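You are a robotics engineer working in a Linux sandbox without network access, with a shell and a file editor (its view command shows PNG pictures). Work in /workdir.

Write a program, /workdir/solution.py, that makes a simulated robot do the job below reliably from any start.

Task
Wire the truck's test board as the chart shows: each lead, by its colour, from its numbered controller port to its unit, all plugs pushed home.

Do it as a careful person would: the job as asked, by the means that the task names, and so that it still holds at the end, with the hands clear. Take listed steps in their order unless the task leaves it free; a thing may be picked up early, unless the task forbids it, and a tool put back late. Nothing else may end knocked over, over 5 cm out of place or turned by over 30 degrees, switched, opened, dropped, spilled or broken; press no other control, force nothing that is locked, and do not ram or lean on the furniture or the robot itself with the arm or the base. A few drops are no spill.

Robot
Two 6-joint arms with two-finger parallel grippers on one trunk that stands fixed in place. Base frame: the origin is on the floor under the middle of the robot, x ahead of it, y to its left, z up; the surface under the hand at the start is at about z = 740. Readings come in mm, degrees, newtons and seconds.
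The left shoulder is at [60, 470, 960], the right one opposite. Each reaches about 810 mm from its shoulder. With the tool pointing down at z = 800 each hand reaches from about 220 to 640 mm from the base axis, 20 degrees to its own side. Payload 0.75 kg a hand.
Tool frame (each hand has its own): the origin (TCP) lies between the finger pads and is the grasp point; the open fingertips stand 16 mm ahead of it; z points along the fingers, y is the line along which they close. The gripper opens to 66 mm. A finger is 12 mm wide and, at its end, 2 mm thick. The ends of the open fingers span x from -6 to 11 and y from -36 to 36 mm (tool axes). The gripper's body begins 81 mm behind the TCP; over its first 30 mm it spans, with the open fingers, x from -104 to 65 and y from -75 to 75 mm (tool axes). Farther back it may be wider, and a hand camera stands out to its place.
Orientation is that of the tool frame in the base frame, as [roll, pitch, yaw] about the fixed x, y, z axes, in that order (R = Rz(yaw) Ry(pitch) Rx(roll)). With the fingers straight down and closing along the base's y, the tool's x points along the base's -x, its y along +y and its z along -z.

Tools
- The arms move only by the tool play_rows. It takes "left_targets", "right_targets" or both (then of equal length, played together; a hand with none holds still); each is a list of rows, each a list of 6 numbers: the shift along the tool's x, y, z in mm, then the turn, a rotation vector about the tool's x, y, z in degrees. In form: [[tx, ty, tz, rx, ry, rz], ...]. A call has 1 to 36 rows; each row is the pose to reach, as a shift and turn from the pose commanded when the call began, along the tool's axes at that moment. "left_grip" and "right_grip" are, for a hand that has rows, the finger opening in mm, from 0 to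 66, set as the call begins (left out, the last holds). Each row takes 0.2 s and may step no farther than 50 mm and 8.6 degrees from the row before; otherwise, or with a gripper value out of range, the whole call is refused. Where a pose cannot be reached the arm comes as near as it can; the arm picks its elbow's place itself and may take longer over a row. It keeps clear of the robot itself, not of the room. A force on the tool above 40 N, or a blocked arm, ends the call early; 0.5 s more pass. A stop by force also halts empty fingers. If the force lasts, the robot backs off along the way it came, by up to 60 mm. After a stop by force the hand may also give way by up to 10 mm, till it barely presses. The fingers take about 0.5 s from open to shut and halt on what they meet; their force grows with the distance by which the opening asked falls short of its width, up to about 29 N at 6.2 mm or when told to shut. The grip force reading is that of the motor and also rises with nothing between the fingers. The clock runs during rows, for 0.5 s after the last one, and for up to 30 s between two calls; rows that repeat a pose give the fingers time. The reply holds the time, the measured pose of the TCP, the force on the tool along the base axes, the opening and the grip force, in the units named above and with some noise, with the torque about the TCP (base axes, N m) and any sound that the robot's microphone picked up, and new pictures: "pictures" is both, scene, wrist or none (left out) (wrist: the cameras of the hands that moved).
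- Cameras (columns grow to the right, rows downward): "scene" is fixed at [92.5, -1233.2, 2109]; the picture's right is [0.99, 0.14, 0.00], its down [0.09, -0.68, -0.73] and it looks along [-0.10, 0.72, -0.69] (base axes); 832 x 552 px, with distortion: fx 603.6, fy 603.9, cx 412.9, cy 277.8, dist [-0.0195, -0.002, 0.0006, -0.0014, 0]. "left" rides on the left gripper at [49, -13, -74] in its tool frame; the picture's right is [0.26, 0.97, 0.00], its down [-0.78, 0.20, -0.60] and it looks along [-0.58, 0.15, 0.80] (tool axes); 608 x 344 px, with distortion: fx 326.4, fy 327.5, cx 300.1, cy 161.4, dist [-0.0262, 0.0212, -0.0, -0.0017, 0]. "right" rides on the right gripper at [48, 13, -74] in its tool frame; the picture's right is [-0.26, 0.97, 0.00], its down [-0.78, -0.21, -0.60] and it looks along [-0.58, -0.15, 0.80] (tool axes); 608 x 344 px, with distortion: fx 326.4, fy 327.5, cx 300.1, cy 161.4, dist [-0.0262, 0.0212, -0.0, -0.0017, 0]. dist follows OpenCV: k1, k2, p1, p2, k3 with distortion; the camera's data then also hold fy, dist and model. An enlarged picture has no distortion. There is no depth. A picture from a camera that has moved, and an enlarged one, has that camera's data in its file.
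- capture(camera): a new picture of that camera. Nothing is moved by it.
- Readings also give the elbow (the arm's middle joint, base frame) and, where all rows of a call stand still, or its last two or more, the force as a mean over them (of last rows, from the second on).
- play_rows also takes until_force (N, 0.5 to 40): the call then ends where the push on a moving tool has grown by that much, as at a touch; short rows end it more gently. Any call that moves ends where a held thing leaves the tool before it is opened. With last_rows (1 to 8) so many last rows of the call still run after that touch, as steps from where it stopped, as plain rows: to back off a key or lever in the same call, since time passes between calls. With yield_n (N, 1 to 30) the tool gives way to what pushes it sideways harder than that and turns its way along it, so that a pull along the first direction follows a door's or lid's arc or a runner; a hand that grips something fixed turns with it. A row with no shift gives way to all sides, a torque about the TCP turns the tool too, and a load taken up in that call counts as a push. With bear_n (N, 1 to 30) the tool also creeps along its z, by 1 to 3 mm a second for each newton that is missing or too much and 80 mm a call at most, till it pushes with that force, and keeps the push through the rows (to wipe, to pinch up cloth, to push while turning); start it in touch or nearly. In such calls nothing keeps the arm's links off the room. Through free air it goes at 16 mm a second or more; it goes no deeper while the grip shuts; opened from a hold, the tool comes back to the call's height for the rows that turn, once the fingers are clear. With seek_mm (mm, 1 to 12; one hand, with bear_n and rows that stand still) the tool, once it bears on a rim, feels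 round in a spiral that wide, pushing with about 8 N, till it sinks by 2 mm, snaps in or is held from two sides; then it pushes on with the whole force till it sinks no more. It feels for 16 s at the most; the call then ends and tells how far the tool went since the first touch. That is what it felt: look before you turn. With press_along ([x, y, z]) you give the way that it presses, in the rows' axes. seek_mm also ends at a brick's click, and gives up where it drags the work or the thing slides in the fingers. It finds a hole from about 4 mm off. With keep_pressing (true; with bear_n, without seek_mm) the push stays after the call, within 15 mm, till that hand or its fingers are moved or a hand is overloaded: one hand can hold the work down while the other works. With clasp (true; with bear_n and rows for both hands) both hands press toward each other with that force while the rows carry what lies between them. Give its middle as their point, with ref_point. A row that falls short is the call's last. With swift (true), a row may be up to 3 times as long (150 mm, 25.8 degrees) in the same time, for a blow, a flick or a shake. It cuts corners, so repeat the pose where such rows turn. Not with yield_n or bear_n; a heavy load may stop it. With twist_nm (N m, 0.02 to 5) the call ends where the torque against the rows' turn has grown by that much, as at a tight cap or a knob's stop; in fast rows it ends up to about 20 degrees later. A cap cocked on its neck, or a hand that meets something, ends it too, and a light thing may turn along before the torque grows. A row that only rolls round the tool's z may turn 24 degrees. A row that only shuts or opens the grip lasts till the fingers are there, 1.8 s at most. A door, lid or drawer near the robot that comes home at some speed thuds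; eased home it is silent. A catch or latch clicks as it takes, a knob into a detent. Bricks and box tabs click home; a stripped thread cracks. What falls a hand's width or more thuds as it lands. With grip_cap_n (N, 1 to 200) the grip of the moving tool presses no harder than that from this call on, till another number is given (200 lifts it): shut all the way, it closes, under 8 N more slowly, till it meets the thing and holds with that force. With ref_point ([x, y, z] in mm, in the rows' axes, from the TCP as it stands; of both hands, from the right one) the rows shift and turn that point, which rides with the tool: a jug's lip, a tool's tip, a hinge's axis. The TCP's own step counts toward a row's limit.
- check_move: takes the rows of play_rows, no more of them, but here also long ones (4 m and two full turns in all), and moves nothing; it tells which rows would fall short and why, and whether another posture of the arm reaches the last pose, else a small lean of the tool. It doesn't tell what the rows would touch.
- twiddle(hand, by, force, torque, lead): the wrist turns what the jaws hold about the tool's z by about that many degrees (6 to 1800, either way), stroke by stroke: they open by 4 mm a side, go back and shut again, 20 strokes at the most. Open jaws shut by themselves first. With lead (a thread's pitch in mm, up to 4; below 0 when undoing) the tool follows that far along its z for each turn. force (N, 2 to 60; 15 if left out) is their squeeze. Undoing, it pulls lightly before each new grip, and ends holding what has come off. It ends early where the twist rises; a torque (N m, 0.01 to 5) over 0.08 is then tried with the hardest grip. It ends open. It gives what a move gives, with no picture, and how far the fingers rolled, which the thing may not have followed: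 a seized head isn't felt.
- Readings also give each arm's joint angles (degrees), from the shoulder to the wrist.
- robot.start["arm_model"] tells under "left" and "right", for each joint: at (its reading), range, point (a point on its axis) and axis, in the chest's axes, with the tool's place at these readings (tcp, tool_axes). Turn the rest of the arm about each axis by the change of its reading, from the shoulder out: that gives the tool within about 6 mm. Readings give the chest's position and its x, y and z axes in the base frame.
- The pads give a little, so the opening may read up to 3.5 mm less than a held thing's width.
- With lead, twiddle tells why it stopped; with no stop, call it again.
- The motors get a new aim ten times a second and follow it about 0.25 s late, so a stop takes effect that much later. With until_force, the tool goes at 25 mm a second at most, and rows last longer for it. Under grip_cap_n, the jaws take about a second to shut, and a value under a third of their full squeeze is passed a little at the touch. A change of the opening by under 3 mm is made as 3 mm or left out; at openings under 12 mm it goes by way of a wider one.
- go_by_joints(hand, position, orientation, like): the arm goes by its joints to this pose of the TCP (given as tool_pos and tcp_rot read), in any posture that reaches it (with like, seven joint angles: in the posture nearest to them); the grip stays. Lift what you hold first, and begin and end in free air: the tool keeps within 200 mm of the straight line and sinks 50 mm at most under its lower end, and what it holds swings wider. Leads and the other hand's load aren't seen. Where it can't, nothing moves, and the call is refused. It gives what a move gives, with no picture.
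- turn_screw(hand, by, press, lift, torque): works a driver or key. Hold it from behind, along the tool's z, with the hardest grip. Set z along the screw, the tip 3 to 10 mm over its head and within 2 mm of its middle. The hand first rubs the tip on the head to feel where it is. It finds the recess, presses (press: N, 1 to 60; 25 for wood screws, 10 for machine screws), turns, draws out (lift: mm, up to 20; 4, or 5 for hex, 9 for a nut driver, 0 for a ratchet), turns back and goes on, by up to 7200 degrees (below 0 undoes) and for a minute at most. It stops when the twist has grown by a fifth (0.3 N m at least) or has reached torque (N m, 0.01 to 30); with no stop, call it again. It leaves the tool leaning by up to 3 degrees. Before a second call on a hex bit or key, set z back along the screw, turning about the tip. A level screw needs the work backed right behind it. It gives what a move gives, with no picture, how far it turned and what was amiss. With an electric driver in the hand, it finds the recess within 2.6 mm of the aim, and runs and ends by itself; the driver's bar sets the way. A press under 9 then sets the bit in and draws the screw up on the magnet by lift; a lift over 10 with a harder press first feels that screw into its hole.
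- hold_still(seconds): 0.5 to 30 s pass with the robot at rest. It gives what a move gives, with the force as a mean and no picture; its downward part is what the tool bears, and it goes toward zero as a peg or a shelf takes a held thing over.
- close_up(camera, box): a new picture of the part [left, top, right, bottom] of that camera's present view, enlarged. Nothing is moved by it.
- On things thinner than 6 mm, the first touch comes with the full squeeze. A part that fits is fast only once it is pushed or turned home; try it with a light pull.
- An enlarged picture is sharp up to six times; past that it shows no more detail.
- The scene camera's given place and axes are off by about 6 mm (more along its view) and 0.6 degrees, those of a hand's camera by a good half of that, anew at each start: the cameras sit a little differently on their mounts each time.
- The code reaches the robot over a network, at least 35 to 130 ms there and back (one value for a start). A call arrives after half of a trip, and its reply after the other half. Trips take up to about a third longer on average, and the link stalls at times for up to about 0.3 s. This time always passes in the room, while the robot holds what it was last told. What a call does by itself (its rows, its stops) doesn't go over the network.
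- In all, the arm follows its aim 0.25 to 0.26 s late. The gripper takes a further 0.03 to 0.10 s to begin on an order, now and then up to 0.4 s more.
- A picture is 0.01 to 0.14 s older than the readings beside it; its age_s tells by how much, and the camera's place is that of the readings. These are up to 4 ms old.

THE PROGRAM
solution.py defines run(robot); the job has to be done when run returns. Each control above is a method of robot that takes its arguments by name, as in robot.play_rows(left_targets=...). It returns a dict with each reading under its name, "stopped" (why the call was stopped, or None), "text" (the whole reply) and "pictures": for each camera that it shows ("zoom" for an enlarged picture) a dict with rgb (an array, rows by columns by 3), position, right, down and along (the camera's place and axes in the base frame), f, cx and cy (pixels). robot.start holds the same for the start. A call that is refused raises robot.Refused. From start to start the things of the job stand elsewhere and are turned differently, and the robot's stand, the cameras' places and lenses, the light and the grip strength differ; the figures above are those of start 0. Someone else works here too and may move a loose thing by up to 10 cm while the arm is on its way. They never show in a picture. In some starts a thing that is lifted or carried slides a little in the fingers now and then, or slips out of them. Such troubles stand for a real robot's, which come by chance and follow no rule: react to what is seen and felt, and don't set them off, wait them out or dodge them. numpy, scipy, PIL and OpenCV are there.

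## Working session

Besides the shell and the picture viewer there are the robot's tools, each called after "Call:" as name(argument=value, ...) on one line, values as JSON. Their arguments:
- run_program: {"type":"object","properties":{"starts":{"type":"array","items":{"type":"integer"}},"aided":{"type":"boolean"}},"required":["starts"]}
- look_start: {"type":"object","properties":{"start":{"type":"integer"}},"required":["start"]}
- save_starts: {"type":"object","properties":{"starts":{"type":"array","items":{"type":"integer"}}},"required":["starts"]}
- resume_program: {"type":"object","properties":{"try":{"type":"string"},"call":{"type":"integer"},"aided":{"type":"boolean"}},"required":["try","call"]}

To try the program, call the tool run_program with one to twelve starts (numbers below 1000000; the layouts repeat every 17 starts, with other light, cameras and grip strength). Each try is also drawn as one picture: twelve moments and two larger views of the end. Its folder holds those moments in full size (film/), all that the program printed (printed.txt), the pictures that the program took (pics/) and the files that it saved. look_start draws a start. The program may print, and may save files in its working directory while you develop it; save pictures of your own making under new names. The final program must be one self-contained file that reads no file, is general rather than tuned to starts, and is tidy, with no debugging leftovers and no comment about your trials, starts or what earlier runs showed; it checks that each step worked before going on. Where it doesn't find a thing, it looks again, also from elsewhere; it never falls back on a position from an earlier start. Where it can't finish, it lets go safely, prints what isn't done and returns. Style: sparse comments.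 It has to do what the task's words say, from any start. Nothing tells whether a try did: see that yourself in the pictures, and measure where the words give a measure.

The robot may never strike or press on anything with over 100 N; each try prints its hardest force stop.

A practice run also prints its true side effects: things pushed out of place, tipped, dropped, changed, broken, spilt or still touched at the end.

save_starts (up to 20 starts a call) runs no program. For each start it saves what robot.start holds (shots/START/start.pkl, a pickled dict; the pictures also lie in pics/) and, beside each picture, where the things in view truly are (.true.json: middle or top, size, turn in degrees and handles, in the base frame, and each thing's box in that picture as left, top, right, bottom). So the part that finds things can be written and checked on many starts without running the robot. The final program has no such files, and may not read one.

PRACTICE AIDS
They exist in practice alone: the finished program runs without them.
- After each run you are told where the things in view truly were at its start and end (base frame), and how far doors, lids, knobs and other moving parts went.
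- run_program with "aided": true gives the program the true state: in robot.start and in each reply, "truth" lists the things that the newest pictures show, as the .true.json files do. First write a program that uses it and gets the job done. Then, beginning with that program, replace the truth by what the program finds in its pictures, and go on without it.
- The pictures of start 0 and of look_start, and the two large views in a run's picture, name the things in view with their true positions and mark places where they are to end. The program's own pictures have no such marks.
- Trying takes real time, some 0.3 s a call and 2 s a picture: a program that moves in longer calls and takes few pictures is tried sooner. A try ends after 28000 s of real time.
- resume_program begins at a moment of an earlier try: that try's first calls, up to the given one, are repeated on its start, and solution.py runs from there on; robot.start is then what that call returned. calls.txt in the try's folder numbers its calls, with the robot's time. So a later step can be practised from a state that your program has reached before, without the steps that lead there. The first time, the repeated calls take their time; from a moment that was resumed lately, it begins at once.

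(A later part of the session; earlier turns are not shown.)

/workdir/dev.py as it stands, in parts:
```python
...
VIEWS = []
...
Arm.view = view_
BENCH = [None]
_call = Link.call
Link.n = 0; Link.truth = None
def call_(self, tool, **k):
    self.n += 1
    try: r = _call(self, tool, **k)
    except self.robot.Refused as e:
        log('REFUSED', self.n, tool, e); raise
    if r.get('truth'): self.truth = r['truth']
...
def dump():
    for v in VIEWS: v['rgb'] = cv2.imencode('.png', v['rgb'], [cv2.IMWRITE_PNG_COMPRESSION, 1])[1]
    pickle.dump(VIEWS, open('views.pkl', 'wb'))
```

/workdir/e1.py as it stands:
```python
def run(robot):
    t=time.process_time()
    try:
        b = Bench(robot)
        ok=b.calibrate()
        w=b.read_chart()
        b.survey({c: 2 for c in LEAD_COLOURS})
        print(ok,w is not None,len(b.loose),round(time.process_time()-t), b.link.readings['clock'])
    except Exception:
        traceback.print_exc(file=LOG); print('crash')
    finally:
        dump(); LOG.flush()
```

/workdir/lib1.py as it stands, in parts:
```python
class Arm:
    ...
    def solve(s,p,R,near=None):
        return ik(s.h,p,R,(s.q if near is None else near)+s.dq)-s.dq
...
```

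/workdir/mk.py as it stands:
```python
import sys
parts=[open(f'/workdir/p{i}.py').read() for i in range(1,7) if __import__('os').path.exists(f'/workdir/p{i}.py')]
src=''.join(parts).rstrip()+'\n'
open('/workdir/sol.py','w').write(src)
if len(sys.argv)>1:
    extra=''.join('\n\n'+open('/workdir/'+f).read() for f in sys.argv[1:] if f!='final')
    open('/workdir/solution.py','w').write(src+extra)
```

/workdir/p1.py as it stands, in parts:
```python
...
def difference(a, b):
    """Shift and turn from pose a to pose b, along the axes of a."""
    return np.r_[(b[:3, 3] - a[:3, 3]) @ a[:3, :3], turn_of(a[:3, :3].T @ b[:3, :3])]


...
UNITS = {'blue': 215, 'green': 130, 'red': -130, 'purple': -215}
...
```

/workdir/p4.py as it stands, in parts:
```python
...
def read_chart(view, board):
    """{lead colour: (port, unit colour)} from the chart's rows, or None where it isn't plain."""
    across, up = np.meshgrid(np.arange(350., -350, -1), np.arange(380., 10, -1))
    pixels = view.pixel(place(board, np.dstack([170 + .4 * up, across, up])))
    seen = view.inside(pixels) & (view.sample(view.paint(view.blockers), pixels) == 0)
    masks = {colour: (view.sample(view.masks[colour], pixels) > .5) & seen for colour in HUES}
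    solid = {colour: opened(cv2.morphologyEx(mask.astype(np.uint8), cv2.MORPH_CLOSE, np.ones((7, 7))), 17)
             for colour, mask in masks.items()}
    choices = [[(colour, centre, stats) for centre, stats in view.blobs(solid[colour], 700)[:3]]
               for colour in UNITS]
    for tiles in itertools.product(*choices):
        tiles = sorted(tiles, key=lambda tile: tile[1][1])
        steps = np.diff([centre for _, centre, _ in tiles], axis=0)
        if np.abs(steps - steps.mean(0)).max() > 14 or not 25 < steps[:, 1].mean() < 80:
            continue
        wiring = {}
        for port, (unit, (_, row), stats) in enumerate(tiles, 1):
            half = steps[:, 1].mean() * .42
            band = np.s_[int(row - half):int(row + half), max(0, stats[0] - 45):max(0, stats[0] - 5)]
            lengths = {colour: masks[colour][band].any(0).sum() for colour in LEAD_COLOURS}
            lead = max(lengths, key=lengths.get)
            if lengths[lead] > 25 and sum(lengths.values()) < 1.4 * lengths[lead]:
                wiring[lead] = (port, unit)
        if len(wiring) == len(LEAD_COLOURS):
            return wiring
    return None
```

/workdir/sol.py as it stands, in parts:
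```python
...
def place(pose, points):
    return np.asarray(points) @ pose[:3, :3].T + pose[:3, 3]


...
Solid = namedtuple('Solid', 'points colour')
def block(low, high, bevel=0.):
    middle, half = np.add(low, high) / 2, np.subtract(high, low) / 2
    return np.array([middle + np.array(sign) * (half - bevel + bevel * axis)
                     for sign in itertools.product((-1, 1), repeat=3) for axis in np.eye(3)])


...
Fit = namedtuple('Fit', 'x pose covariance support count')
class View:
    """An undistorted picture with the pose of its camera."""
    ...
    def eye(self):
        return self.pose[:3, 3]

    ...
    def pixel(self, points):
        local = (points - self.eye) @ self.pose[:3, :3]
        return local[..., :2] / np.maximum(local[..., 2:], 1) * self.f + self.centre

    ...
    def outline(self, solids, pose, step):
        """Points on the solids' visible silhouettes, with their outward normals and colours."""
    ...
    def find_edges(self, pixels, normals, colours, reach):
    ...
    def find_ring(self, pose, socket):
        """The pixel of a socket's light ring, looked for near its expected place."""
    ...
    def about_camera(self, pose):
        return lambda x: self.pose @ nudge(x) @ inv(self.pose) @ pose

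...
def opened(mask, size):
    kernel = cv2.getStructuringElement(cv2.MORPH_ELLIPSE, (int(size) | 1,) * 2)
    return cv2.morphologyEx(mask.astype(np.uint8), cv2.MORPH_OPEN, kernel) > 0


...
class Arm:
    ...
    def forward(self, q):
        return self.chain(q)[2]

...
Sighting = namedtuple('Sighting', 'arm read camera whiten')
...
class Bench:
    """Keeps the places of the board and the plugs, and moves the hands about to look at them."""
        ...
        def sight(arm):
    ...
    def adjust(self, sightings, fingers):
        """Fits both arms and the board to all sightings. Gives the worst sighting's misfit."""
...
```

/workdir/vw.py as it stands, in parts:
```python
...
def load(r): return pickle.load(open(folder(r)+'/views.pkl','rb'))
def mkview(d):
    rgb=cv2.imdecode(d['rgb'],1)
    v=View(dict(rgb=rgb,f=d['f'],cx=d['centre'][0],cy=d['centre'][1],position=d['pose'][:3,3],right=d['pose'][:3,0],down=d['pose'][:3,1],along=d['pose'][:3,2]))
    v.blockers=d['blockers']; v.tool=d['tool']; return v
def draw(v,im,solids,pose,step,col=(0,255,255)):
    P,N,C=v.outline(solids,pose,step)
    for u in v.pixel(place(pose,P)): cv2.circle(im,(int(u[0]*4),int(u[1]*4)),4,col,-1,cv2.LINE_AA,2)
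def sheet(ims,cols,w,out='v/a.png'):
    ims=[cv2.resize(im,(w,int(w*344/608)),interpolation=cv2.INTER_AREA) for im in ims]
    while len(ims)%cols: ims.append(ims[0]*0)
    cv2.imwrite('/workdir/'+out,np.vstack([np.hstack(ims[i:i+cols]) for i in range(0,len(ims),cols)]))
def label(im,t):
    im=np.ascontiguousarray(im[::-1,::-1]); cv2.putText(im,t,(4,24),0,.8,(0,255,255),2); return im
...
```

View /workdir/v/a.png

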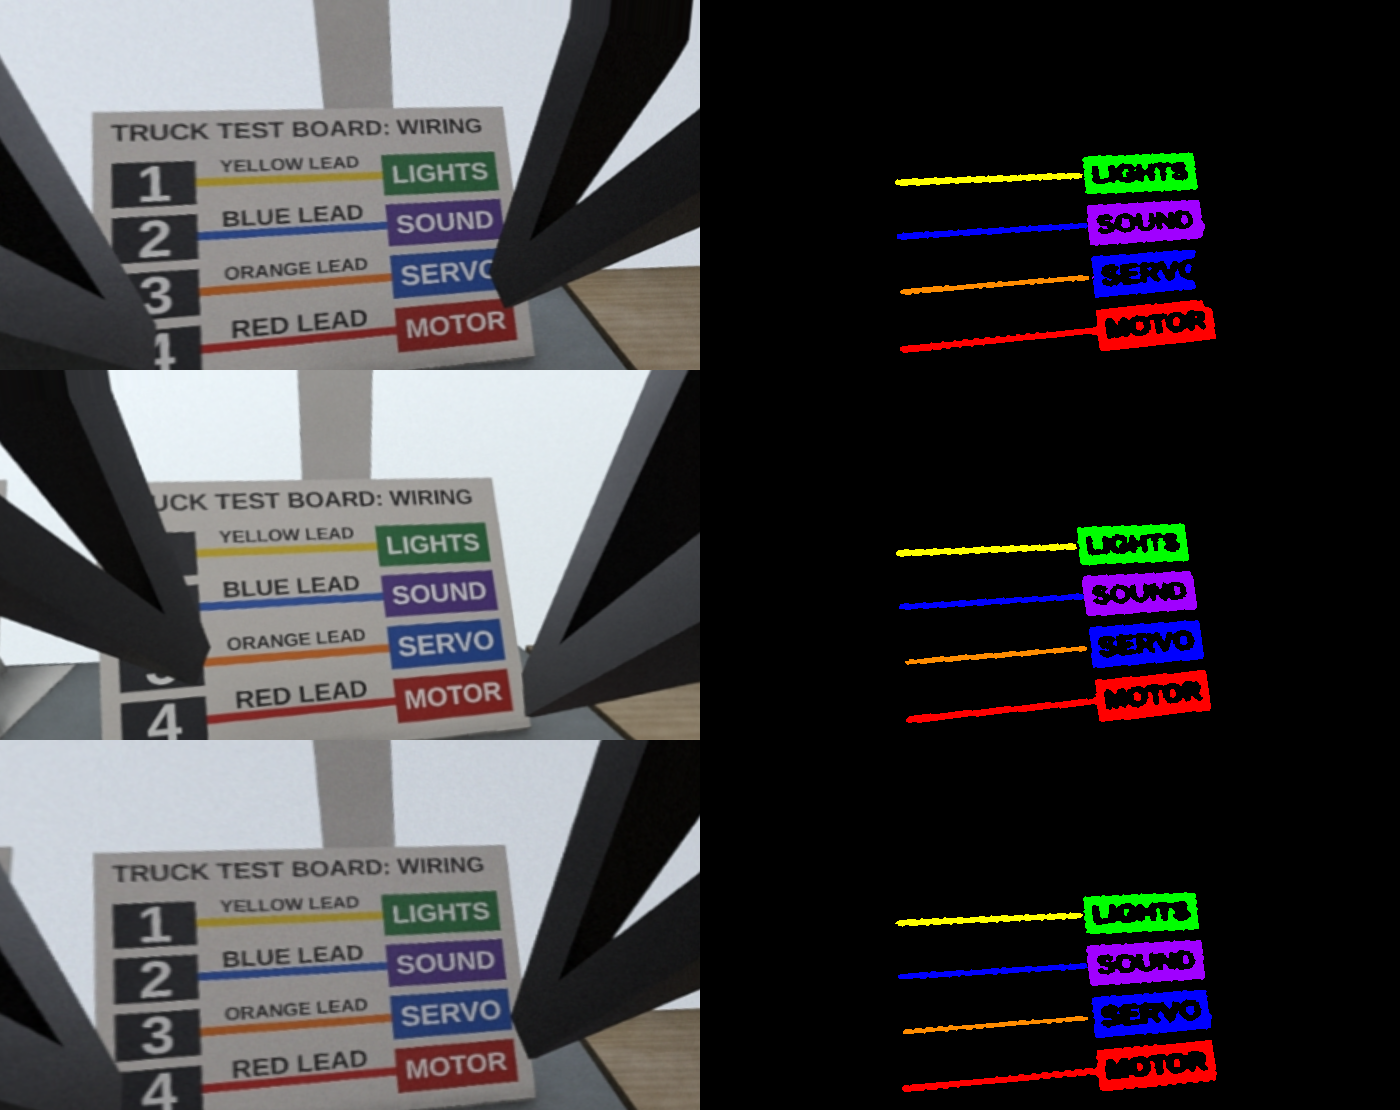

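```bash
cd /workdir && python - <<'E'
s=open('p4.py').read()
s=s.replace("np.arange(380., 10, -1))","np.arange(380., -80, -1))")
s=s.replace("""    solid = {colour: opened(cv2.morphologyEx(mask.astype(np.uint8), cv2.MORPH_CLOSE, np.ones((7, 7))), 17)
             for colour, mask in masks.items()}
""","""    solid = {colour: opened(~opened(~masks[colour], 27), 19) for colour in UNITS}
""")
s=s.replace("> 14 or not 25","> 18 or not 25")
open('p4.py','w').write(s)
s=open('dev.py').read()
s=s.replace("BENCH = [None]\n","""BENCH = [None]
_fit = View.fit
def fit_(self, solids, where, sigma, step, *a, **k):
    f = _fit(self, solids, where, sigma, step, *a, **k)
    if len(solids) != 2 and f.support > .3: VIEWS[self.n].setdefault('draw', []).append(([tuple(s) for s in solids], f.pose, step))
    return f
View.fit = fit_
""")
s+="""_adjust = Bench.adjust
def adjust_(self, sightings, fingers):
    pickle.dump(([(s.arm.name, s.read, s.camera, s.whiten) for s in sightings], {a.name: (f.x, f.covariance) for a, f in fingers.items()}), open('sight.pkl', 'wb'))
    return _adjust(self, sightings, fingers)
Bench.adjust = adjust_
"""
open('dev.py','w').write(s)
E
python mk.py dev.py e1.py; cat > t.py <<'E'
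from vw import *
V=load('012')
for k in range(12,24): print(read_chart(mkview(V[k]),V[k]['board']))
E
python t.py
```

```text
{'yellow': (1, 'green'), 'blue': (2, 'purple'), 'orange': (3, 'blue'), 'red': (4, 'red')}
{'yellow': (1, 'green'), 'blue': (2, 'purple'), 'orange': (3, 'blue'), 'red': (4, 'red')}
{'yellow': (1, 'green'), 'blue': (2, 'purple'), 'orange': (3, 'blue'), 'red': (4, 'red')}
{'yellow': (1, 'green'), 'blue': (2, 'purple'), 'orange': (3, 'blue'), 'red': (4, 'red')}
None
None
{'yellow': (1, 'green'), 'blue': (2, 'purple'), 'orange': (3, 'blue'), 'red': (4, 'red')}
{'yellow': (1, 'green'), 'blue': (2, 'purple'), 'orange': (3, 'blue'), 'red': (4, 'red')}
{'yellow': (1, 'green'), 'blue': (2, 'purple'), 'orange': (3, 'blue'), 'red': (4, 'red')}
None
None
None
```

Call:
run_program(starts=[2,5,7,11,14], aided=true)

```text
start 2: the program ran to its end; ended at 117 s after 46 calls; force stops 0; side effects: none; picture: runs/013_start2/film.png
truly, at the start (base frame, mm): orange lead middle [356.0, 6.0, 743.0]; orange plug middle [344.0, 178.0, 746.0], turned -77.0 degrees; orange plug middle [370.0, -166.0, 746.0], turned -106.0 degrees; yellow lead middle [277.0, -58.0, 743.0]; yellow plug middle [255.0, 113.0, 746.0], turned -73.0 degrees; yellow plug middle [297.0, -230.0, 746.0], turned -102.0 degrees; red lead middle [374.0, 64.0, 743.0]; red plug middle [370.0, 237.0, 746.0], turned -35.0 degrees; red plug middle [378.0, -109.0, 746.0], turned -131.0 degrees; blue lead middle [339.0, -66.0, 743.0]; blue plug middle [341.0, 107.0, 746.0], turned -71.0 degrees; blue plug middle [334.0, -239.0, 746.0], turned -109.0 degrees; test board middle [494.0, 34.0, 768.0], turned -91.0 degrees; printed battery cover middle [380.0, 360.0, 749.0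], turned -85.0 degrees; spares box right front ear middle [325.0, 437.0, 741.0], turned to -0.0 degrees (shut 90.0, open 0.0); spares box right side middle [414.0, 437.0, 741.0], turned to -0.0 degrees (shut 90.0, open 0.0)
truly, at the end (base frame, mm): orange lead middle [356.0, 6.0, 743.0]; orange plug middle [344.0, 178.0, 746.0], turned -77.0 degrees; orange plug middle [370.0, -166.0, 746.0], turned -106.0 degrees; yellow lead middle [277.0, -58.0, 743.0]; yellow plug middle [255.0, 113.0, 746.0], turned -73.0 degrees; yellow plug middle [297.0, -230.0, 746.0], turned -102.0 degrees; red lead middle [374.0, 64.0, 743.0]; red plug middle [370.0, 237.0, 746.0], turned -35.0 degrees; red plug middle [378.0, -109.0, 746.0], turned -131.0 degrees; blue lead middle [339.0, -66.0, 743.0]; blue plug middle [341.0, 107.0, 746.0], turned -71.0 degrees; blue plug middle [334.0, -239.0, 746.0], turned -109.0 degrees; printed battery cover middle [380.0, 360.0, 749.0], turned -85.0 degrees; spares box right side middle [414.0, 437.0, 741.0], turned to -0.0 degrees (shut 90.0, open 0.0); spares box inner wall middle [266.0, 550.0, 741.0], turned to -0.0 degrees (shut 90.0, open 0.0); spares box middle [414.0, 550.0, 741.0], turned -90.0 degrees
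truly, parts that move: spares box right front ear turns from 90 (shut) to 0 (open) degrees: -0 at the start, -0 to -0 on the way, -0 at the end; spares box right side turns from 90 (shut) to 0 (open) degrees: -0 at the start, -0 to -0 on the way, -0 at the end; spares box right back ear turns from 90 (shut) to 0 (open) degrees: 0 at the start, 0 to 0 on the way, 0 at the end; spares box front wall turns from 90 (shut) to 0 (open) degrees: -0 at the start, -0 to -0 on the way, -0 at the end; spares box inner wall turns from 90 (shut) to 0 (open) degrees: -0 at the start, -0 to -0 on the way, -0 at the end
False True 8 13 116.6

start 5: the program ran to its end; ended at 115 s after 46 calls; force stops 0; side effects: none; picture: runs/013_start5/film.png
truly, at the start (base frame, mm): orange lead middle [325.0, 30.0, 743.0]; orange plug middle [336.0, 203.0, 746.0], turned -80.0 degrees; orange plug middle [311.0, -142.0, 746.0], turned -95.0 degrees; yellow lead middle [314.0, -46.0, 743.0]; yellow plug middle [311.0, 127.0, 746.0], turned -73.0 degrees; yellow plug middle [314.0, -218.0, 746.0], turned -103.0 degrees; red lead middle [397.0, 10.0, 743.0]; red plug middle [383.0, 182.0, 746.0], turned -61.0 degrees; red plug middle [409.0, -162.0, 746.0], turned -114.0 degrees; blue lead middle [387.0, -119.0, 743.0]; blue plug middle [366.0, 52.0, 746.0], turned -63.0 degrees; blue plug middle [407.0, -291.0, 746.0], turned -101.0 degrees; test board middle [558.0, -62.0, 768.0], turned -92.0 degrees; printed battery cover middle [430.0, 310.0, 749.0], turned -85.0 degrees
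truly, at the end (base frame, mm): orange lead middle [325.0, 30.0, 743.0]; orange plug middle [336.0, 203.0, 746.0], turned -80.0 degrees; orange plug middle [311.0, -142.0, 746.0], turned -95.0 degrees; yellow lead middle [314.0, -46.0, 743.0]; yellow plug middle [311.0, 127.0, 746.0], turned -73.0 degrees; yellow plug middle [314.0, -218.0, 746.0], turned -103.0 degrees; red lead middle [397.0, 10.0, 743.0]; red plug middle [383.0, 182.0, 746.0], turned -61.0 degrees; red plug middle [409.0, -162.0, 746.0], turned -114.0 degrees; blue lead middle [387.0, -119.0, 743.0]; blue plug middle [366.0, 52.0, 746.0], turned -63.0 degrees; blue plug middle [407.0, -291.0, 746.0], turned -101.0 degrees; spares box inner wall middle [316.0, 500.0, 741.0], turned to -0.0 degrees (shut 90.0, open 0.0); spares box wall top middle [345.0, 500.0, 741.0], turned to -0.0 degrees (shut 90.0, open 0.0); spares box front wall middle [374.0, 500.0, 741.0], turned to -0.0 degrees (shut 90.0, open 0.0); spares box right front ear middle [375.0, 387.0, 741.0], turned to -0.0 degrees (shut 90.0, open 0.0)
truly, parts that move: spares box right front ear turns from 90 (shut) to 0 (open) degrees: -0 at the start, -0 to -0 on the way, -0 at the end; spares box right side turns from 90 (shut) to 0 (open) degrees: -0 at the start, -0 to -0 on the way, -0 at the end; spares box right back ear turns from 90 (shut) to 0 (open) degrees: 0 at the start, 0 to 0 on the way, 0 at the end; spares box right lid wing turns from 90 (shut) to 0 (open) degrees: 0 at the start, 0 to 0 on the way, 0 at the end; spares box inner wall turns from 90 (shut) to 0 (open) degrees: -0 at the start, -0 to -0 on the way, -0 at the end; spares box wall top turns from 90 (shut) to 0 (open) degrees: -0 at the start, -0 to -0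 on the way, -0 at the end; spares box front wall turns from 90 (shut) to 0 (open) degrees: -0 at the start, -0 to -0 on the way, -0 at the end
True True 8 13 114.7

start 7: the program ran to its end; ended at 131 s after 52 calls; force stops 0; side effects: none; picture: runs/013_start7/film.png
truly, at the start (base frame, mm): orange lead middle [264.0, 136.0, 743.0]; yellow lead middle [266.0, 16.0, 743.0]; red lead middle [345.0, 161.0, 743.0]; red plug middle [360.0, -11.0, 746.0], turned -113.0 degrees; blue lead middle [405.0, 25.0, 743.0]; blue plug middle [409.0, 198.0, 746.0], turned -73.0 degrees; blue plug middle [399.0, -147.0, 746.0], turned -108.0 degrees; printed battery cover middle [380.0, 460.0, 749.0], turned -85.0 degrees; test board middle [528.0, 91.0, 768.0], turned -85.0 degrees; spares box right side middle [414.0, 537.0, 741.0], turned to -0.0 degrees (shut 90.0, open 0.0); spares box right back ear middle [502.0, 537.0, 741.0], turned to 0.0 degrees (shut 90.0, open 0.0); spares box right front ear middle [325.0, 537.0, 741.0], turned to -0.0 degrees (shut 90.0, open 0.0); spares box right lid wing middle [592.0, 548.0, 741.0], turned to 0.0 degrees (shut 90.0, open 0.0); spares box middle [414.0, 650.0, 741.0], turned -90.0 degrees; spares box back wall middle [503.0, 650.0, 741.0], turned to -0.0 degrees (shut 90.0, open 0.0); spares box front wall middle [324.0, 650.0, 741.0], turned to -0.0 degrees (shut 90.0, open 0.0)
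truly, at the end (base frame, mm): orange lead middle [264.0, 136.0, 743.0]; orange plug middle [285.0, -35.0, 746.0], turned -88.0 degrees; yellow lead middle [266.0, 16.0, 743.0]; yellow plug middle [249.0, 188.0, 746.0], turned -82.0 degrees; yellow plug middle [279.0, -156.0, 746.0], turned -131.0 degrees; red lead middle [345.0, 161.0, 743.0]; red plug middle [360.0, -11.0, 746.0], turned -113.0 degrees; blue lead middle [405.0, 25.0, 743.0]; blue plug middle [409.0, 198.0, 746.0], turned -73.0 degrees; blue plug middle [399.0, -147.0, 746.0], turned -108.0 degrees; spares box front wall middle [324.0, 650.0, 741.0], turned to -0.0 degrees (shut 90.0, open 0.0); spares box wall top middle [295.0, 650.0, 741.0], turned to -0.0 degrees (shut 90.0, open 0.0); spares box inner wall middle [266.0, 650.0, 741.0], turned to -0.0 degrees (shut 90.0, open 0.0); spares box middle [414.0, 650.0, 741.0], turned -90.0 degrees; spares box back wall middle [503.0, 650.0, 741.0], turned to -0.0 degrees (shut 90.0, open 0.0); test board middle [528.0, 91.0, 768.0], turned -85.0 degrees
truly, parts that move: spares box right side turns from 90 (shut) to 0 (open) degrees: -0 at the start, -0 to -0 on the way, -0 at the end; spares box right back ear turns from 90 (shut) to 0 (open) degrees: 0 at the start, 0 to 0 on the way, 0 at the end; spares box right front ear turns from 90 (shut) to 0 (open) degrees: -0 at the start, -0 to -0 on the way, -0 at the end; spares box right lid wing turns from 90 (shut) to 0 (open) degrees: 0 at the start, 0 to 0 on the way, 0 at the end; spares box back wall turns from 90 (shut) to 0 (open) degrees: -0 at the start, -0 to -0 on the way, -0 at the end; spares box front wall turns from 90 (shut) to 0 (open) degrees: -0 at the start, -0 to -0 on the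 way, -0 at the end; spares box wall top turns from 90 (shut) to 0 (open) degrees: -0 at the start, -0 to -0 on the way, -0 at the end; spares box inner wall turns from 90 (shut) to 0 (open) degrees: -0 at the start, -0 to -0 on the way, -0 at the end
False True 8 12 130.9

start 11: the program ran to its end; ended at 156 s after 60 calls; force stops 0; side effects: none; picture: runs/013_start11/film.png
truly, at the start (base frame, mm): orange lead middle [341.0, -34.0, 743.0]; orange plug middle [343.0, 138.0, 746.0], turned -81.0 degrees; orange plug middle [338.0, -207.0, 746.0], turned -110.0 degrees; yellow lead middle [306.0, -55.0, 743.0]; yellow plug middle [307.0, 118.0, 746.0], turned -80.0 degrees; yellow plug middle [304.0, -228.0, 746.0], turned -110.0 degrees; red lead middle [436.0, 44.0, 743.0]; red plug middle [408.0, 209.0, 746.0], turned -81.0 degrees; red plug middle [391.0, -112.0, 749.0], turned 16.0 degrees; blue lead middle [386.0, -54.0, 743.0]; blue plug middle [384.0, 117.0, 746.0], turned -65.0 degrees; blue plug middle [412.0, -224.0, 746.0], turned -103.0 degrees; printed battery cover middle [430.0, 360.0, 749.0], turned -85.0 degrees; spares box right front ear middle [375.0, 437.0, 741.0], turned to -0.0 degrees (shut 90.0, open 0.0); test board middle [554.0, -8.0, 768.0], turned -94.0 degrees; spares box right side middle [464.0, 437.0, 741.0], turned to -0.0 degrees (shut 90.0, open 0.0)
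truly, at the end (base frame, mm): orange lead middle [341.0, -34.0, 743.0]; orange plug middle [343.0, 138.0, 746.0], turned -81.0 degrees; orange plug middle [338.0, -207.0, 746.0], turned -110.0 degrees; yellow lead middle [306.0, -55.0, 743.0]; yellow plug middle [307.0, 118.0, 746.0], turned -80.0 degrees; yellow plug middle [304.0, -228.0, 746.0], turned -110.0 degrees; red lead middle [436.0, 44.0, 743.0]; red plug middle [408.0, 209.0, 746.0], turned -81.0 degrees; red plug middle [391.0, -112.0, 749.0], turned 16.0 degrees; blue lead middle [386.0, -54.0, 743.0]; blue plug middle [384.0, 117.0, 746.0], turned -65.0 degrees; blue plug middle [412.0, -224.0, 746.0], turned -103.0 degrees; spares box right front ear middle [375.0, 437.0, 741.0], turned to -0.0 degrees (shut 90.0, open 0.0); spares box inner wall middle [316.0, 550.0, 741.0], turned to -0.0 degrees (shut 90.0, open 0.0); spares box wall top middle [345.0, 550.0, 741.0], turned to -0.0 degrees (shut 90.0, open 0.0); spares box front wall middle [374.0, 550.0, 741.0], turned to -0.0 degrees (shut 90.0, open 0.0)
truly, parts that move: spares box right front ear turns from 90 (shut) to 0 (open) degrees: -0 at the start, -0 to -0 on the way, -0 at the end; spares box right side turns from 90 (shut) to 0 (open) degrees: -0 at the start, -0 to -0 on the way, -0 at the end; spares box right back ear turns from 90 (shut) to 0 (open) degrees: 0 at the start, 0 to 0 on the way, 0 at the end; spares box inner wall turns from 90 (shut) to 0 (open) degrees: -0 at the start, -0 to -0 on the way, -0 at the end; spares box front wall turns from 90 (shut) to 0 (open) degrees: -0 at the start, -0 to -0 on the way, -0 at the end; spares box wall top turns from 90 (shut) to 0 (open) degrees: -0 at the start, -0 to -0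 on the way, -0 at the end
False True 8 15 156.3

start 14: the program ran to its end; ended at 128 s after 52 calls; force stops 0; side effects: none; picture: runs/013_start14/film.png
truly, at the start (base frame, mm): orange lead middle [280.0, 51.0, 743.0]; orange plug middle [246.0, 221.0, 746.0], turned -71.0 degrees; orange plug middle [310.0, -119.0, 746.0], turned -105.0 degrees; yellow lead middle [288.0, -135.0, 743.0]; yellow plug middle [268.0, 37.0, 746.0], turned -71.0 degrees; yellow plug middle [307.0, -307.0, 746.0], turned -102.0 degrees; red lead middle [335.0, -15.0, 743.0]; red plug middle [341.0, 158.0, 746.0], turned -37.0 degrees; red plug middle [326.0, -188.0, 746.0], turned -138.0 degrees; blue lead middle [352.0, -76.0, 743.0]; blue plug middle [333.0, 95.0, 746.0], turned -82.0 degrees; blue plug middle [367.0, -248.0, 746.0], turned -95.0 degrees; test board middle [517.0, -7.0, 768.0], turned -82.0 degrees; printed battery cover middle [380.0, 310.0, 749.0], turned -85.0 degrees; leaf spring middle [580.0, -524.0, 767.0], turned -90.0 degrees; spares box right front ear middle [325.0, 387.0, 741.0], turned to -0.0 degrees (shut 90.0, open 0.0)
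truly, at the end (base frame, mm): orange lead middle [280.0, 51.0, 743.0]; orange plug middle [246.0, 221.0, 746.0], turned -71.0 degrees; orange plug middle [310.0, -119.0, 746.0], turned -105.0 degrees; yellow lead middle [288.0, -135.0, 743.0]; yellow plug middle [268.0, 37.0, 746.0], turned -71.0 degrees; yellow plug middle [307.0, -307.0, 746.0], turned -102.0 degrees; red lead middle [335.0, -15.0, 743.0]; red plug middle [341.0, 158.0, 746.0], turned -37.0 degrees; red plug middle [326.0, -188.0, 746.0], turned -138.0 degrees; blue lead middle [352.0, -76.0, 743.0]; blue plug middle [333.0, 95.0, 746.0], turned -82.0 degrees; blue plug middle [367.0, -248.0, 746.0], turned -95.0 degrees; spares box right front ear middle [325.0, 387.0, 741.0], turned to -0.0 degrees (shut 90.0, open 0.0); spares box middle [414.0, 500.0, 741.0], turned -90.0 degrees; spares box right side middle [414.0, 387.0, 741.0], turned to -0.0 degrees (shut 90.0, open 0.0); printed battery cover middle [380.0, 310.0, 749.0], turned -85.0 degrees
truly, parts that move: spares box right front ear turns from 90 (shut) to 0 (open) degrees: -0 at the start, -0 to -0 on the way, -0 at the end; spares box right side turns from 90 (shut) to 0 (open) degrees: -0 at the start, -0 to -0 on the way, -0 at the end; spares box right back ear turns from 90 (shut) to 0 (open) degrees: 0 at the start, 0 to 0 on the way, 0 at the end; spares box left front ear turns from 90 (shut) to 0 (open) degrees: -0 at the start, -0 to -0 on the way, -0 at the end; spares box inner wall turns from 90 (shut) to 0 (open) degrees: -0 at the start, -0 to -0 on the way, -0 at the end
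False True 8 13 128.2
```

```bash
cd /workdir && for s in 2 5 7 11 14; do grep -E "calibrate|FAILED|REFUSED|STOP|find_board" runs/013_start$s/log.txt | head -14 | cut -c1-200 | awk '/find_board/{printf "%s/%s ", $(NF-1), $NF; next}{print}'; grep adjust runs/013_start$s/log.txt | tail -1; done
cat > cal.py <<'E'
from vw import *
class Fake:
    def __init__(s): s.start=pickle.load(open('/workdir/shots/0/start.pkl','rb'))
b=Bench(Fake()); A={a.name:a for a in b.arms}
for d in sorted(glob.glob('runs/013*')):
    S,F=pickle.load(open(d+'/sight.pkl','rb'))
    S=[Sighting(A[n],*r) for n,*r in S]; F={A[n]:Fit(x,None,C,1,1) for n,(x,C) in F.items()}
    print(d,b.adjust(S,F))
    if d[-1] in '27':
      for a,read,cam,w in S:
        T=a.forward(read+a.offsets)@a.mount; e=difference(b.board@cam,T); R=T[:3,:3]
        print(a.name[0],read.round(),R@e[:3],R@e[3:],round(norm(w@e)/6**.5,1))
E
python cal.py
```

```text
0.67/364 0.78/440 0.93/469 0.65/200 0.67/221 0.94/361 0.84/528 0.84/463 0.93/457 0.54/174 0.6/176 0.96/372 [28 v11] calibrate False [ 2.65  0.2  -0.49 -5.59 -2.8  -1.34] [-1.38 -4.89  7.67  0.18  0.23 -0.13] [-1.33 -0.12 -0.12  1.74  0.06 -0.36] [ 0.49 -2.43  6.63 -0.18 -0.24  0.11]
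0.83/159 [28 v11] adjust 6.84 [503.5   30.2  741.12] -2.0
0.66/404 0.86/466 0.78/473 0.78/231 0.86/259 0.92/341 0.79/462 0.85/469 0.93/442 0.61/181 0.81/235 0.93/361 [28 v11] calibrate True [-1.28 -0.29  0.1   1.91  0.28 -2.25] [ 0.28  0.29 -3.47 -0.02  0.18  0.27] [ 1.    0.26 -0.73 -1.71 -1.41 -0.34] [-1.35  0.06 -3.42 -0.39 -0.27  0.1 ]
0.87/66 [28 v11] adjust 2.58 [564.39 -58.2  741.22] -1.4
0.68/353 0.78/418 0.96/436 0.65/215 0.78/211 0.97/377 0.76/464 0.77/431 0.92/514 0.61/198 0.72/208 0.82/301 [28 v11] calibrate False [-0.55 -0.05 -0.14  3.55 -1.36  1.66] [ 2.61  3.56  2.64  0.04  0.09 -0.01] [-0.23  0.08  0.11 -2.14  2.   -1.67] [ 0.78  3.66  0.51 -0.19  0.14 -0.14]
0.84/216 [28 v11] adjust 7.74 [530.61  83.78 739.93] 3.9
0.66/421 0.76/431 0.89/516 0.57/179 0.68/216 0.93/403 0.81/501 0.85/455 0.92/433 0.69/217 0.73/198 0.96/379 [28 v11] calibrate False [ 1.62 -0.25  0.06 -3.32 -0.81  2.72] [-1.84 -0.73 -1.93 -0.16 -0.16 -0.39] [ 0.19  0.14 -0.52 -1.5   1.16 -0.1 ] [-0.74  1.57  1.21 -0.53 -0.34 -0.05]
0.89/72 [28 v11] adjust 7.1 [555.35 -11.13 741.72] -4.6
0.8/492 0.81/431 0.92/442 0.52/184 0.81/222 0.97/368 0.8/508 0.79/453 0.87/432 0.71/229 0.69/216 0.93/375 [28 v11] calibrate False [-0.94 -0.11 -0.02  2.1   0.74  1.61] [ 0.81 -1.54 -0.04 -0.31  0.4   0.06] [ 0.85 -0.04  0.22 -2.79 -0.77 -2.49] [ 0.79 -2.04 -1.99 -0.02 -0.34  0.33]
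0.96/182 [28 v11] adjust 7.64 [519.55  -7.86 740.07] 7.8
runs/013_start11 7.096295019983861
runs/013_start14 7.640815231317644
runs/013_start2 6.839733048592336
l [ 42.  -3. 103.   4.  68. -19.] [-0.76  3.88 -8.7 ] [-0.79 -0.89 -0.54] 1.4
l [ 31.   6. 106.  13.  61. -40.] [-1.72  0.27 -0.93] [-0.03 -0.34 -0.05] 0.7
l [ 35.  25.  67.  -7.  99. -53.] [5.06 0.4  1.65] [ 0.04  0.95 -0.25] 1.4
l [ 79.   7. 119. -34.  51.  94.] [23.42 -0.19 13.46] [ 0.21  2.54 -0.34] 6.8
l [43. 18. 89.  5. 75. 43.] [ 2.14 -0.27  2.15] [-0.24  0.58  0.38] 1.5
l [ 22.  32.  58.  39.  80. 109.] [ 4.39 -0.55 -0.81] [ 0.05  0.88 -0.01] 0.9
r [ 43.  -1. 104.   3.  68. -18.] [-0.7  -0.27 -1.  ] [-0.01 -0.19  0.03] 0.3
r [ 43.  14.  96.   4.  61. -29.] [-0.98  0.05 -0.74] [ 0.02 -0.22  0.01] 0.4
r [ 45.  34.  54. -13. 103. -47.] [ 5.79 -1.    1.83] [ 0.02  1.09 -0.11] 1.5
r [ 74.  24.  89. -22.  60.  72.] [  3.47 -10.67   2.28] [0.46 0.53 2.3 ] 2.9
r [54. 27. 77. -2. 76. 53.] [-1.78  0.95 -1.45] [ 0.25 -0.43 -0.48] 1.6
r [ 34.  38.  49.  28.  75. 119.] [ 4.5   0.12 -0.69] [-0.04  0.92  0.02] 0.9
runs/013_start5 2.5844458803418893
runs/013_start7 7.736501711116771
l [ 43.  -3. 103.   3.  68. -18.] [-0.68  2.95 -3.28] [-0.46 -0.46 -0.18] 0.9
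l [ 27.   5. 109.   4.  59. -48.] [-0.4  -0.64 -0.06] [ 0.15 -0.07  0.11] 0.5
l [ 40.  30.  61. -24. 106. -54.] [5.13 0.58 1.14] [-0.05  0.91 -0.13] 1.2
l [ 63.   9. 113. -26.  49.  65.] [17.86 14.18 17.97] [-1.58  3.52 -1.86] 7.7
l [41. 15. 97. -4. 69. 38.] [-0.33  2.34  2.31] [-0.43  0.4  -0.28] 0.9
l [ 20.  31.  62.  30.  78. 103.] [ 4.43 -0.34 -0.85] [ 0.14  0.9  -0.09] 0.9
r [ 42.  -1. 103.   3.  68. -19.] [ 0.6  -0.67 -0.2 ] [ 0.07 -0.01  0.07] 0.3
r [ 44.  24.  82.   7.  63. -26.] [-1.12 -0.46 -0.75] [ 0.03 -0.17 -0.01] 0.5
r [ 39.  36.  53.  -2.  91. -50.] [ 4.46 -1.08  0.27] [0.05 0.75 0.11] 1.3
r [ 70.  36.  71. -17.  63.  68.] [ 26.06   1.31 -18.39] [-0.18 -0.63 -0.06] 7.0
r [53. 43. 50.  2. 85. 54.] [-1.    0.21  0.21] [ 0.3  -0.03 -0.41] 1.3
r [ 39.  41.  54.  17.  51. 155.] [ 3.42 -0.94 -0.85] [0.29 0.83 0.04] 1.1
```

```bash
cd /workdir && python vw.py 013_start2 2 800 2 3 7 9 10 11
```

```text
(no output)
```

View /workdir/v/a.png

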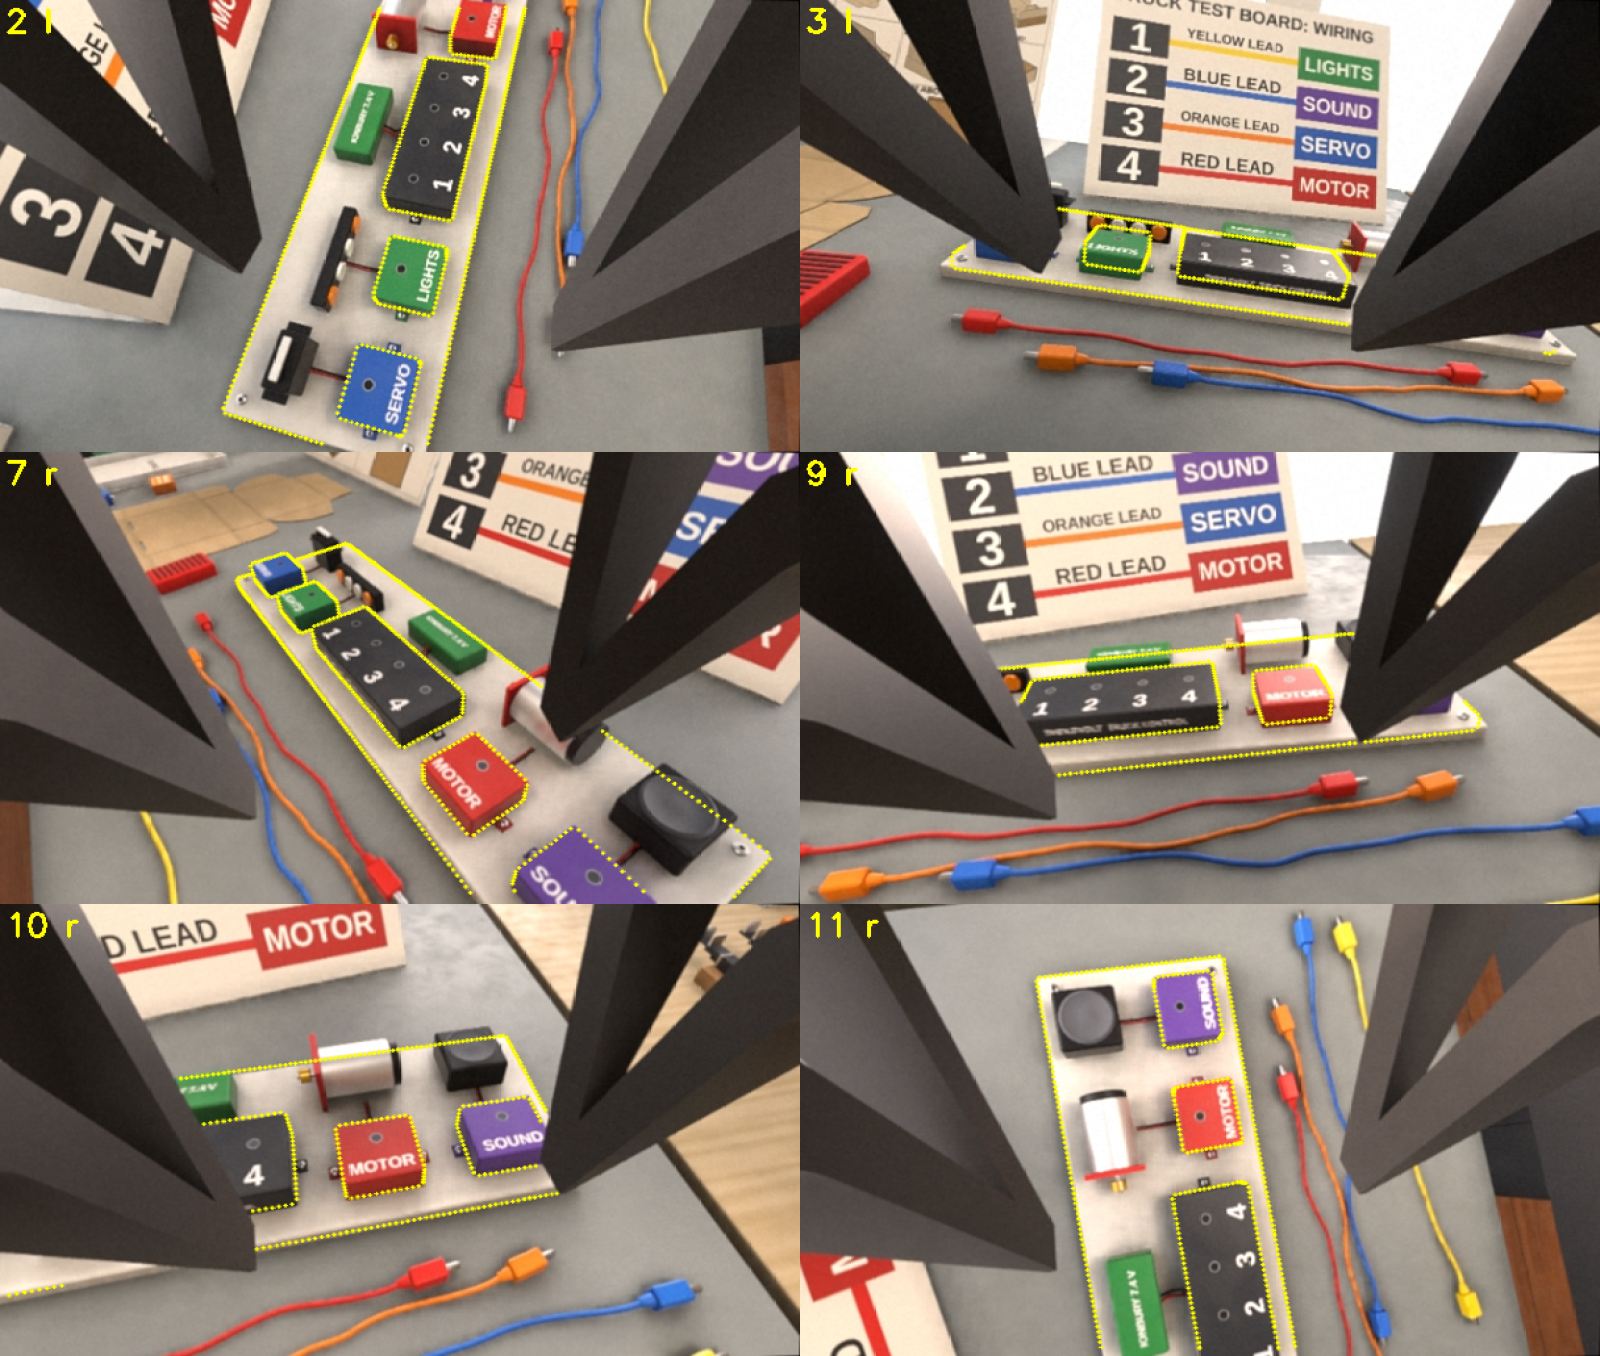

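```bash
cd /workdir && cat > t.py <<'E'
from vw import *
import sol
names='zb zc zu cx0 cx1 cy ux0 ux1 uy u1 u2 px sx bx0 bx1 by0 by1 bz sx0 sx1 sy0 sy1 sz bev'.split()
G=np.array([13,38.3,34.5,-55.3,1.5,74,-58.4,-13.8,25,130,215,-20,-28.2, 24,56,-35,35,30, 14,62,-240,-190,38,1.])
def model(G):
    g=dict(zip(names,G)); globals().update(g)
    B=[Solid(block((cx0,-cy,zb),(cx1,cy,zc),bev),'dark')]+[Solid(block((ux0,y-uy,zb),(ux1,y+uy,zu),bev),c) for c,y in zip(UNITS,(u2,u1,-u1,-u2))]
    B+=[Solid(block((bx0,by0,zb),(bx1,by1,bz),bev),'green'),Solid(block((sx0,sy0,zb),(sx1,sy1,sz),bev),'dark')]
    S=np.array([[px,90-36*k,zc] for k in (1,2,3,4)]+[[sx,y,zu] for y in (u2,u1,-u1,-u2)])
    return B,S
W=[]
for r in ['012']+sorted(glob.glob('runs/013*')):
    V=load(r)
    for k in (0,1,2,4,5,6,7,8,10,11):
        v=mkview(V[k]); W.append([v,V[k]['draw'][-1][1] if len([d for d in V[k]['draw']])==1 else max(V[k]['draw'],key=lambda d:-norm(d[1][:3,3]-V[-1]['board'][:3,3]))[1]])
for it,reach in enumerate((6,5,4,3,3)):
    B,S=model(G); D=[]
    # linear dependence of each sample on G: via barycentric position inside its box
    for w in W:
        v,T=w
        P,N,C=v.outline(B,T,4); e,ok=v.find_edges(v.pixel(place(T,P)),N,C,reach); P,N,e=P[ok],N[ok],e[ok]
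        lo=np.array([s.points.min(0) for s in B]); hi=np.array([s.points.max(0) for s in B])
        i=np.array([np.argmin(np.maximum(lo-p,p-hi).max(1)) for p in P]); fr=(P-lo[i])/(hi[i]-lo[i])
        R=[(j,v.find_ring(T,s)) for j,s in enumerate(S)]; R=[r for r in R if r[1] is not None]
        D.append((i,fr,N,e,R))
    n=len(G)
    for _ in range(3):
        Ms=[]
        for d in np.vstack([np.zeros(n),np.eye(n)*.01]):
            B,S=model(G+d); Ms.append((np.array([s.points.min(0) for s in B]),np.array([s.points.max(0) for s in B]),S))
        H=np.zeros((n+6*len(W),)*2); b=np.zeros(len(H)); al=[]
        for j,((v,T),(i,fr,N,e,R)) in enumerate(zip(W,D)):
            def f(M,x):
                lo,hi,S=M; T2=v.about_camera(T)(x)
                return np.concatenate([((v.pixel(place(T2,lo[i]+fr*(hi[i]-lo[i])))-e)*N).sum(1)]+[v.pixel(place(T2,S[k]))-at for k,at in R for _ in range(6)])
            r=f(Ms[0],np.zeros(6)); J=np.column_stack([(f(M,np.zeros(6))-r)/.01 for M in Ms[1:]]+[(f(Ms[0],d)-r)/.01 for d in np.eye(6)*.01])
            w=1/(1+(r/max(.6,reach/4))**2); idx=np.r_[:n,n+6*j:n+6*j+6]; H[np.ix_(idx,idx)]+=J.T@(J*w[:,None]); b[idx]+=J.T@(w*r); al.append(r)
        pr=np.full(len(H),1e-3); pr[[names.index(k) for k in ('u2','px','zb')]]=1e9
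        dx=-np.linalg.solve(H+np.diag(pr),b); G=G+dx[:n]
        for j,w in enumerate(W): w[1]=w[0].about_camera(w[1])(dx[n+6*j:n+6*j+6])
    print(np.median(np.abs(np.concatenate(al))).round(3),dict(zip(names,G.round(1).tolist())))
ims=[]
for v,T in W[10:16]:
    im=np.ascontiguousarray(v.rgb[...,::-1]); draw(v,im,model(G)[0],T,4); ims.append(label(im,''))
sheet(ims,3,520)
E
python t.py
```

```text
Traceback (most recent call last):
  File "/workdir/t.py", line 15, in <module>
    v=mkview(V[k]); W.append([v,V[k]['draw'][-1][1] if len([d for d in V[k]['draw']])==1 else max(V[k]['draw'],key=lambda d:-norm(d[1][:3,3]-V[-1]['board'][:3,3]))[1]])
                                                                       ~~~~^^^^^^^^
KeyError: 'draw'
```

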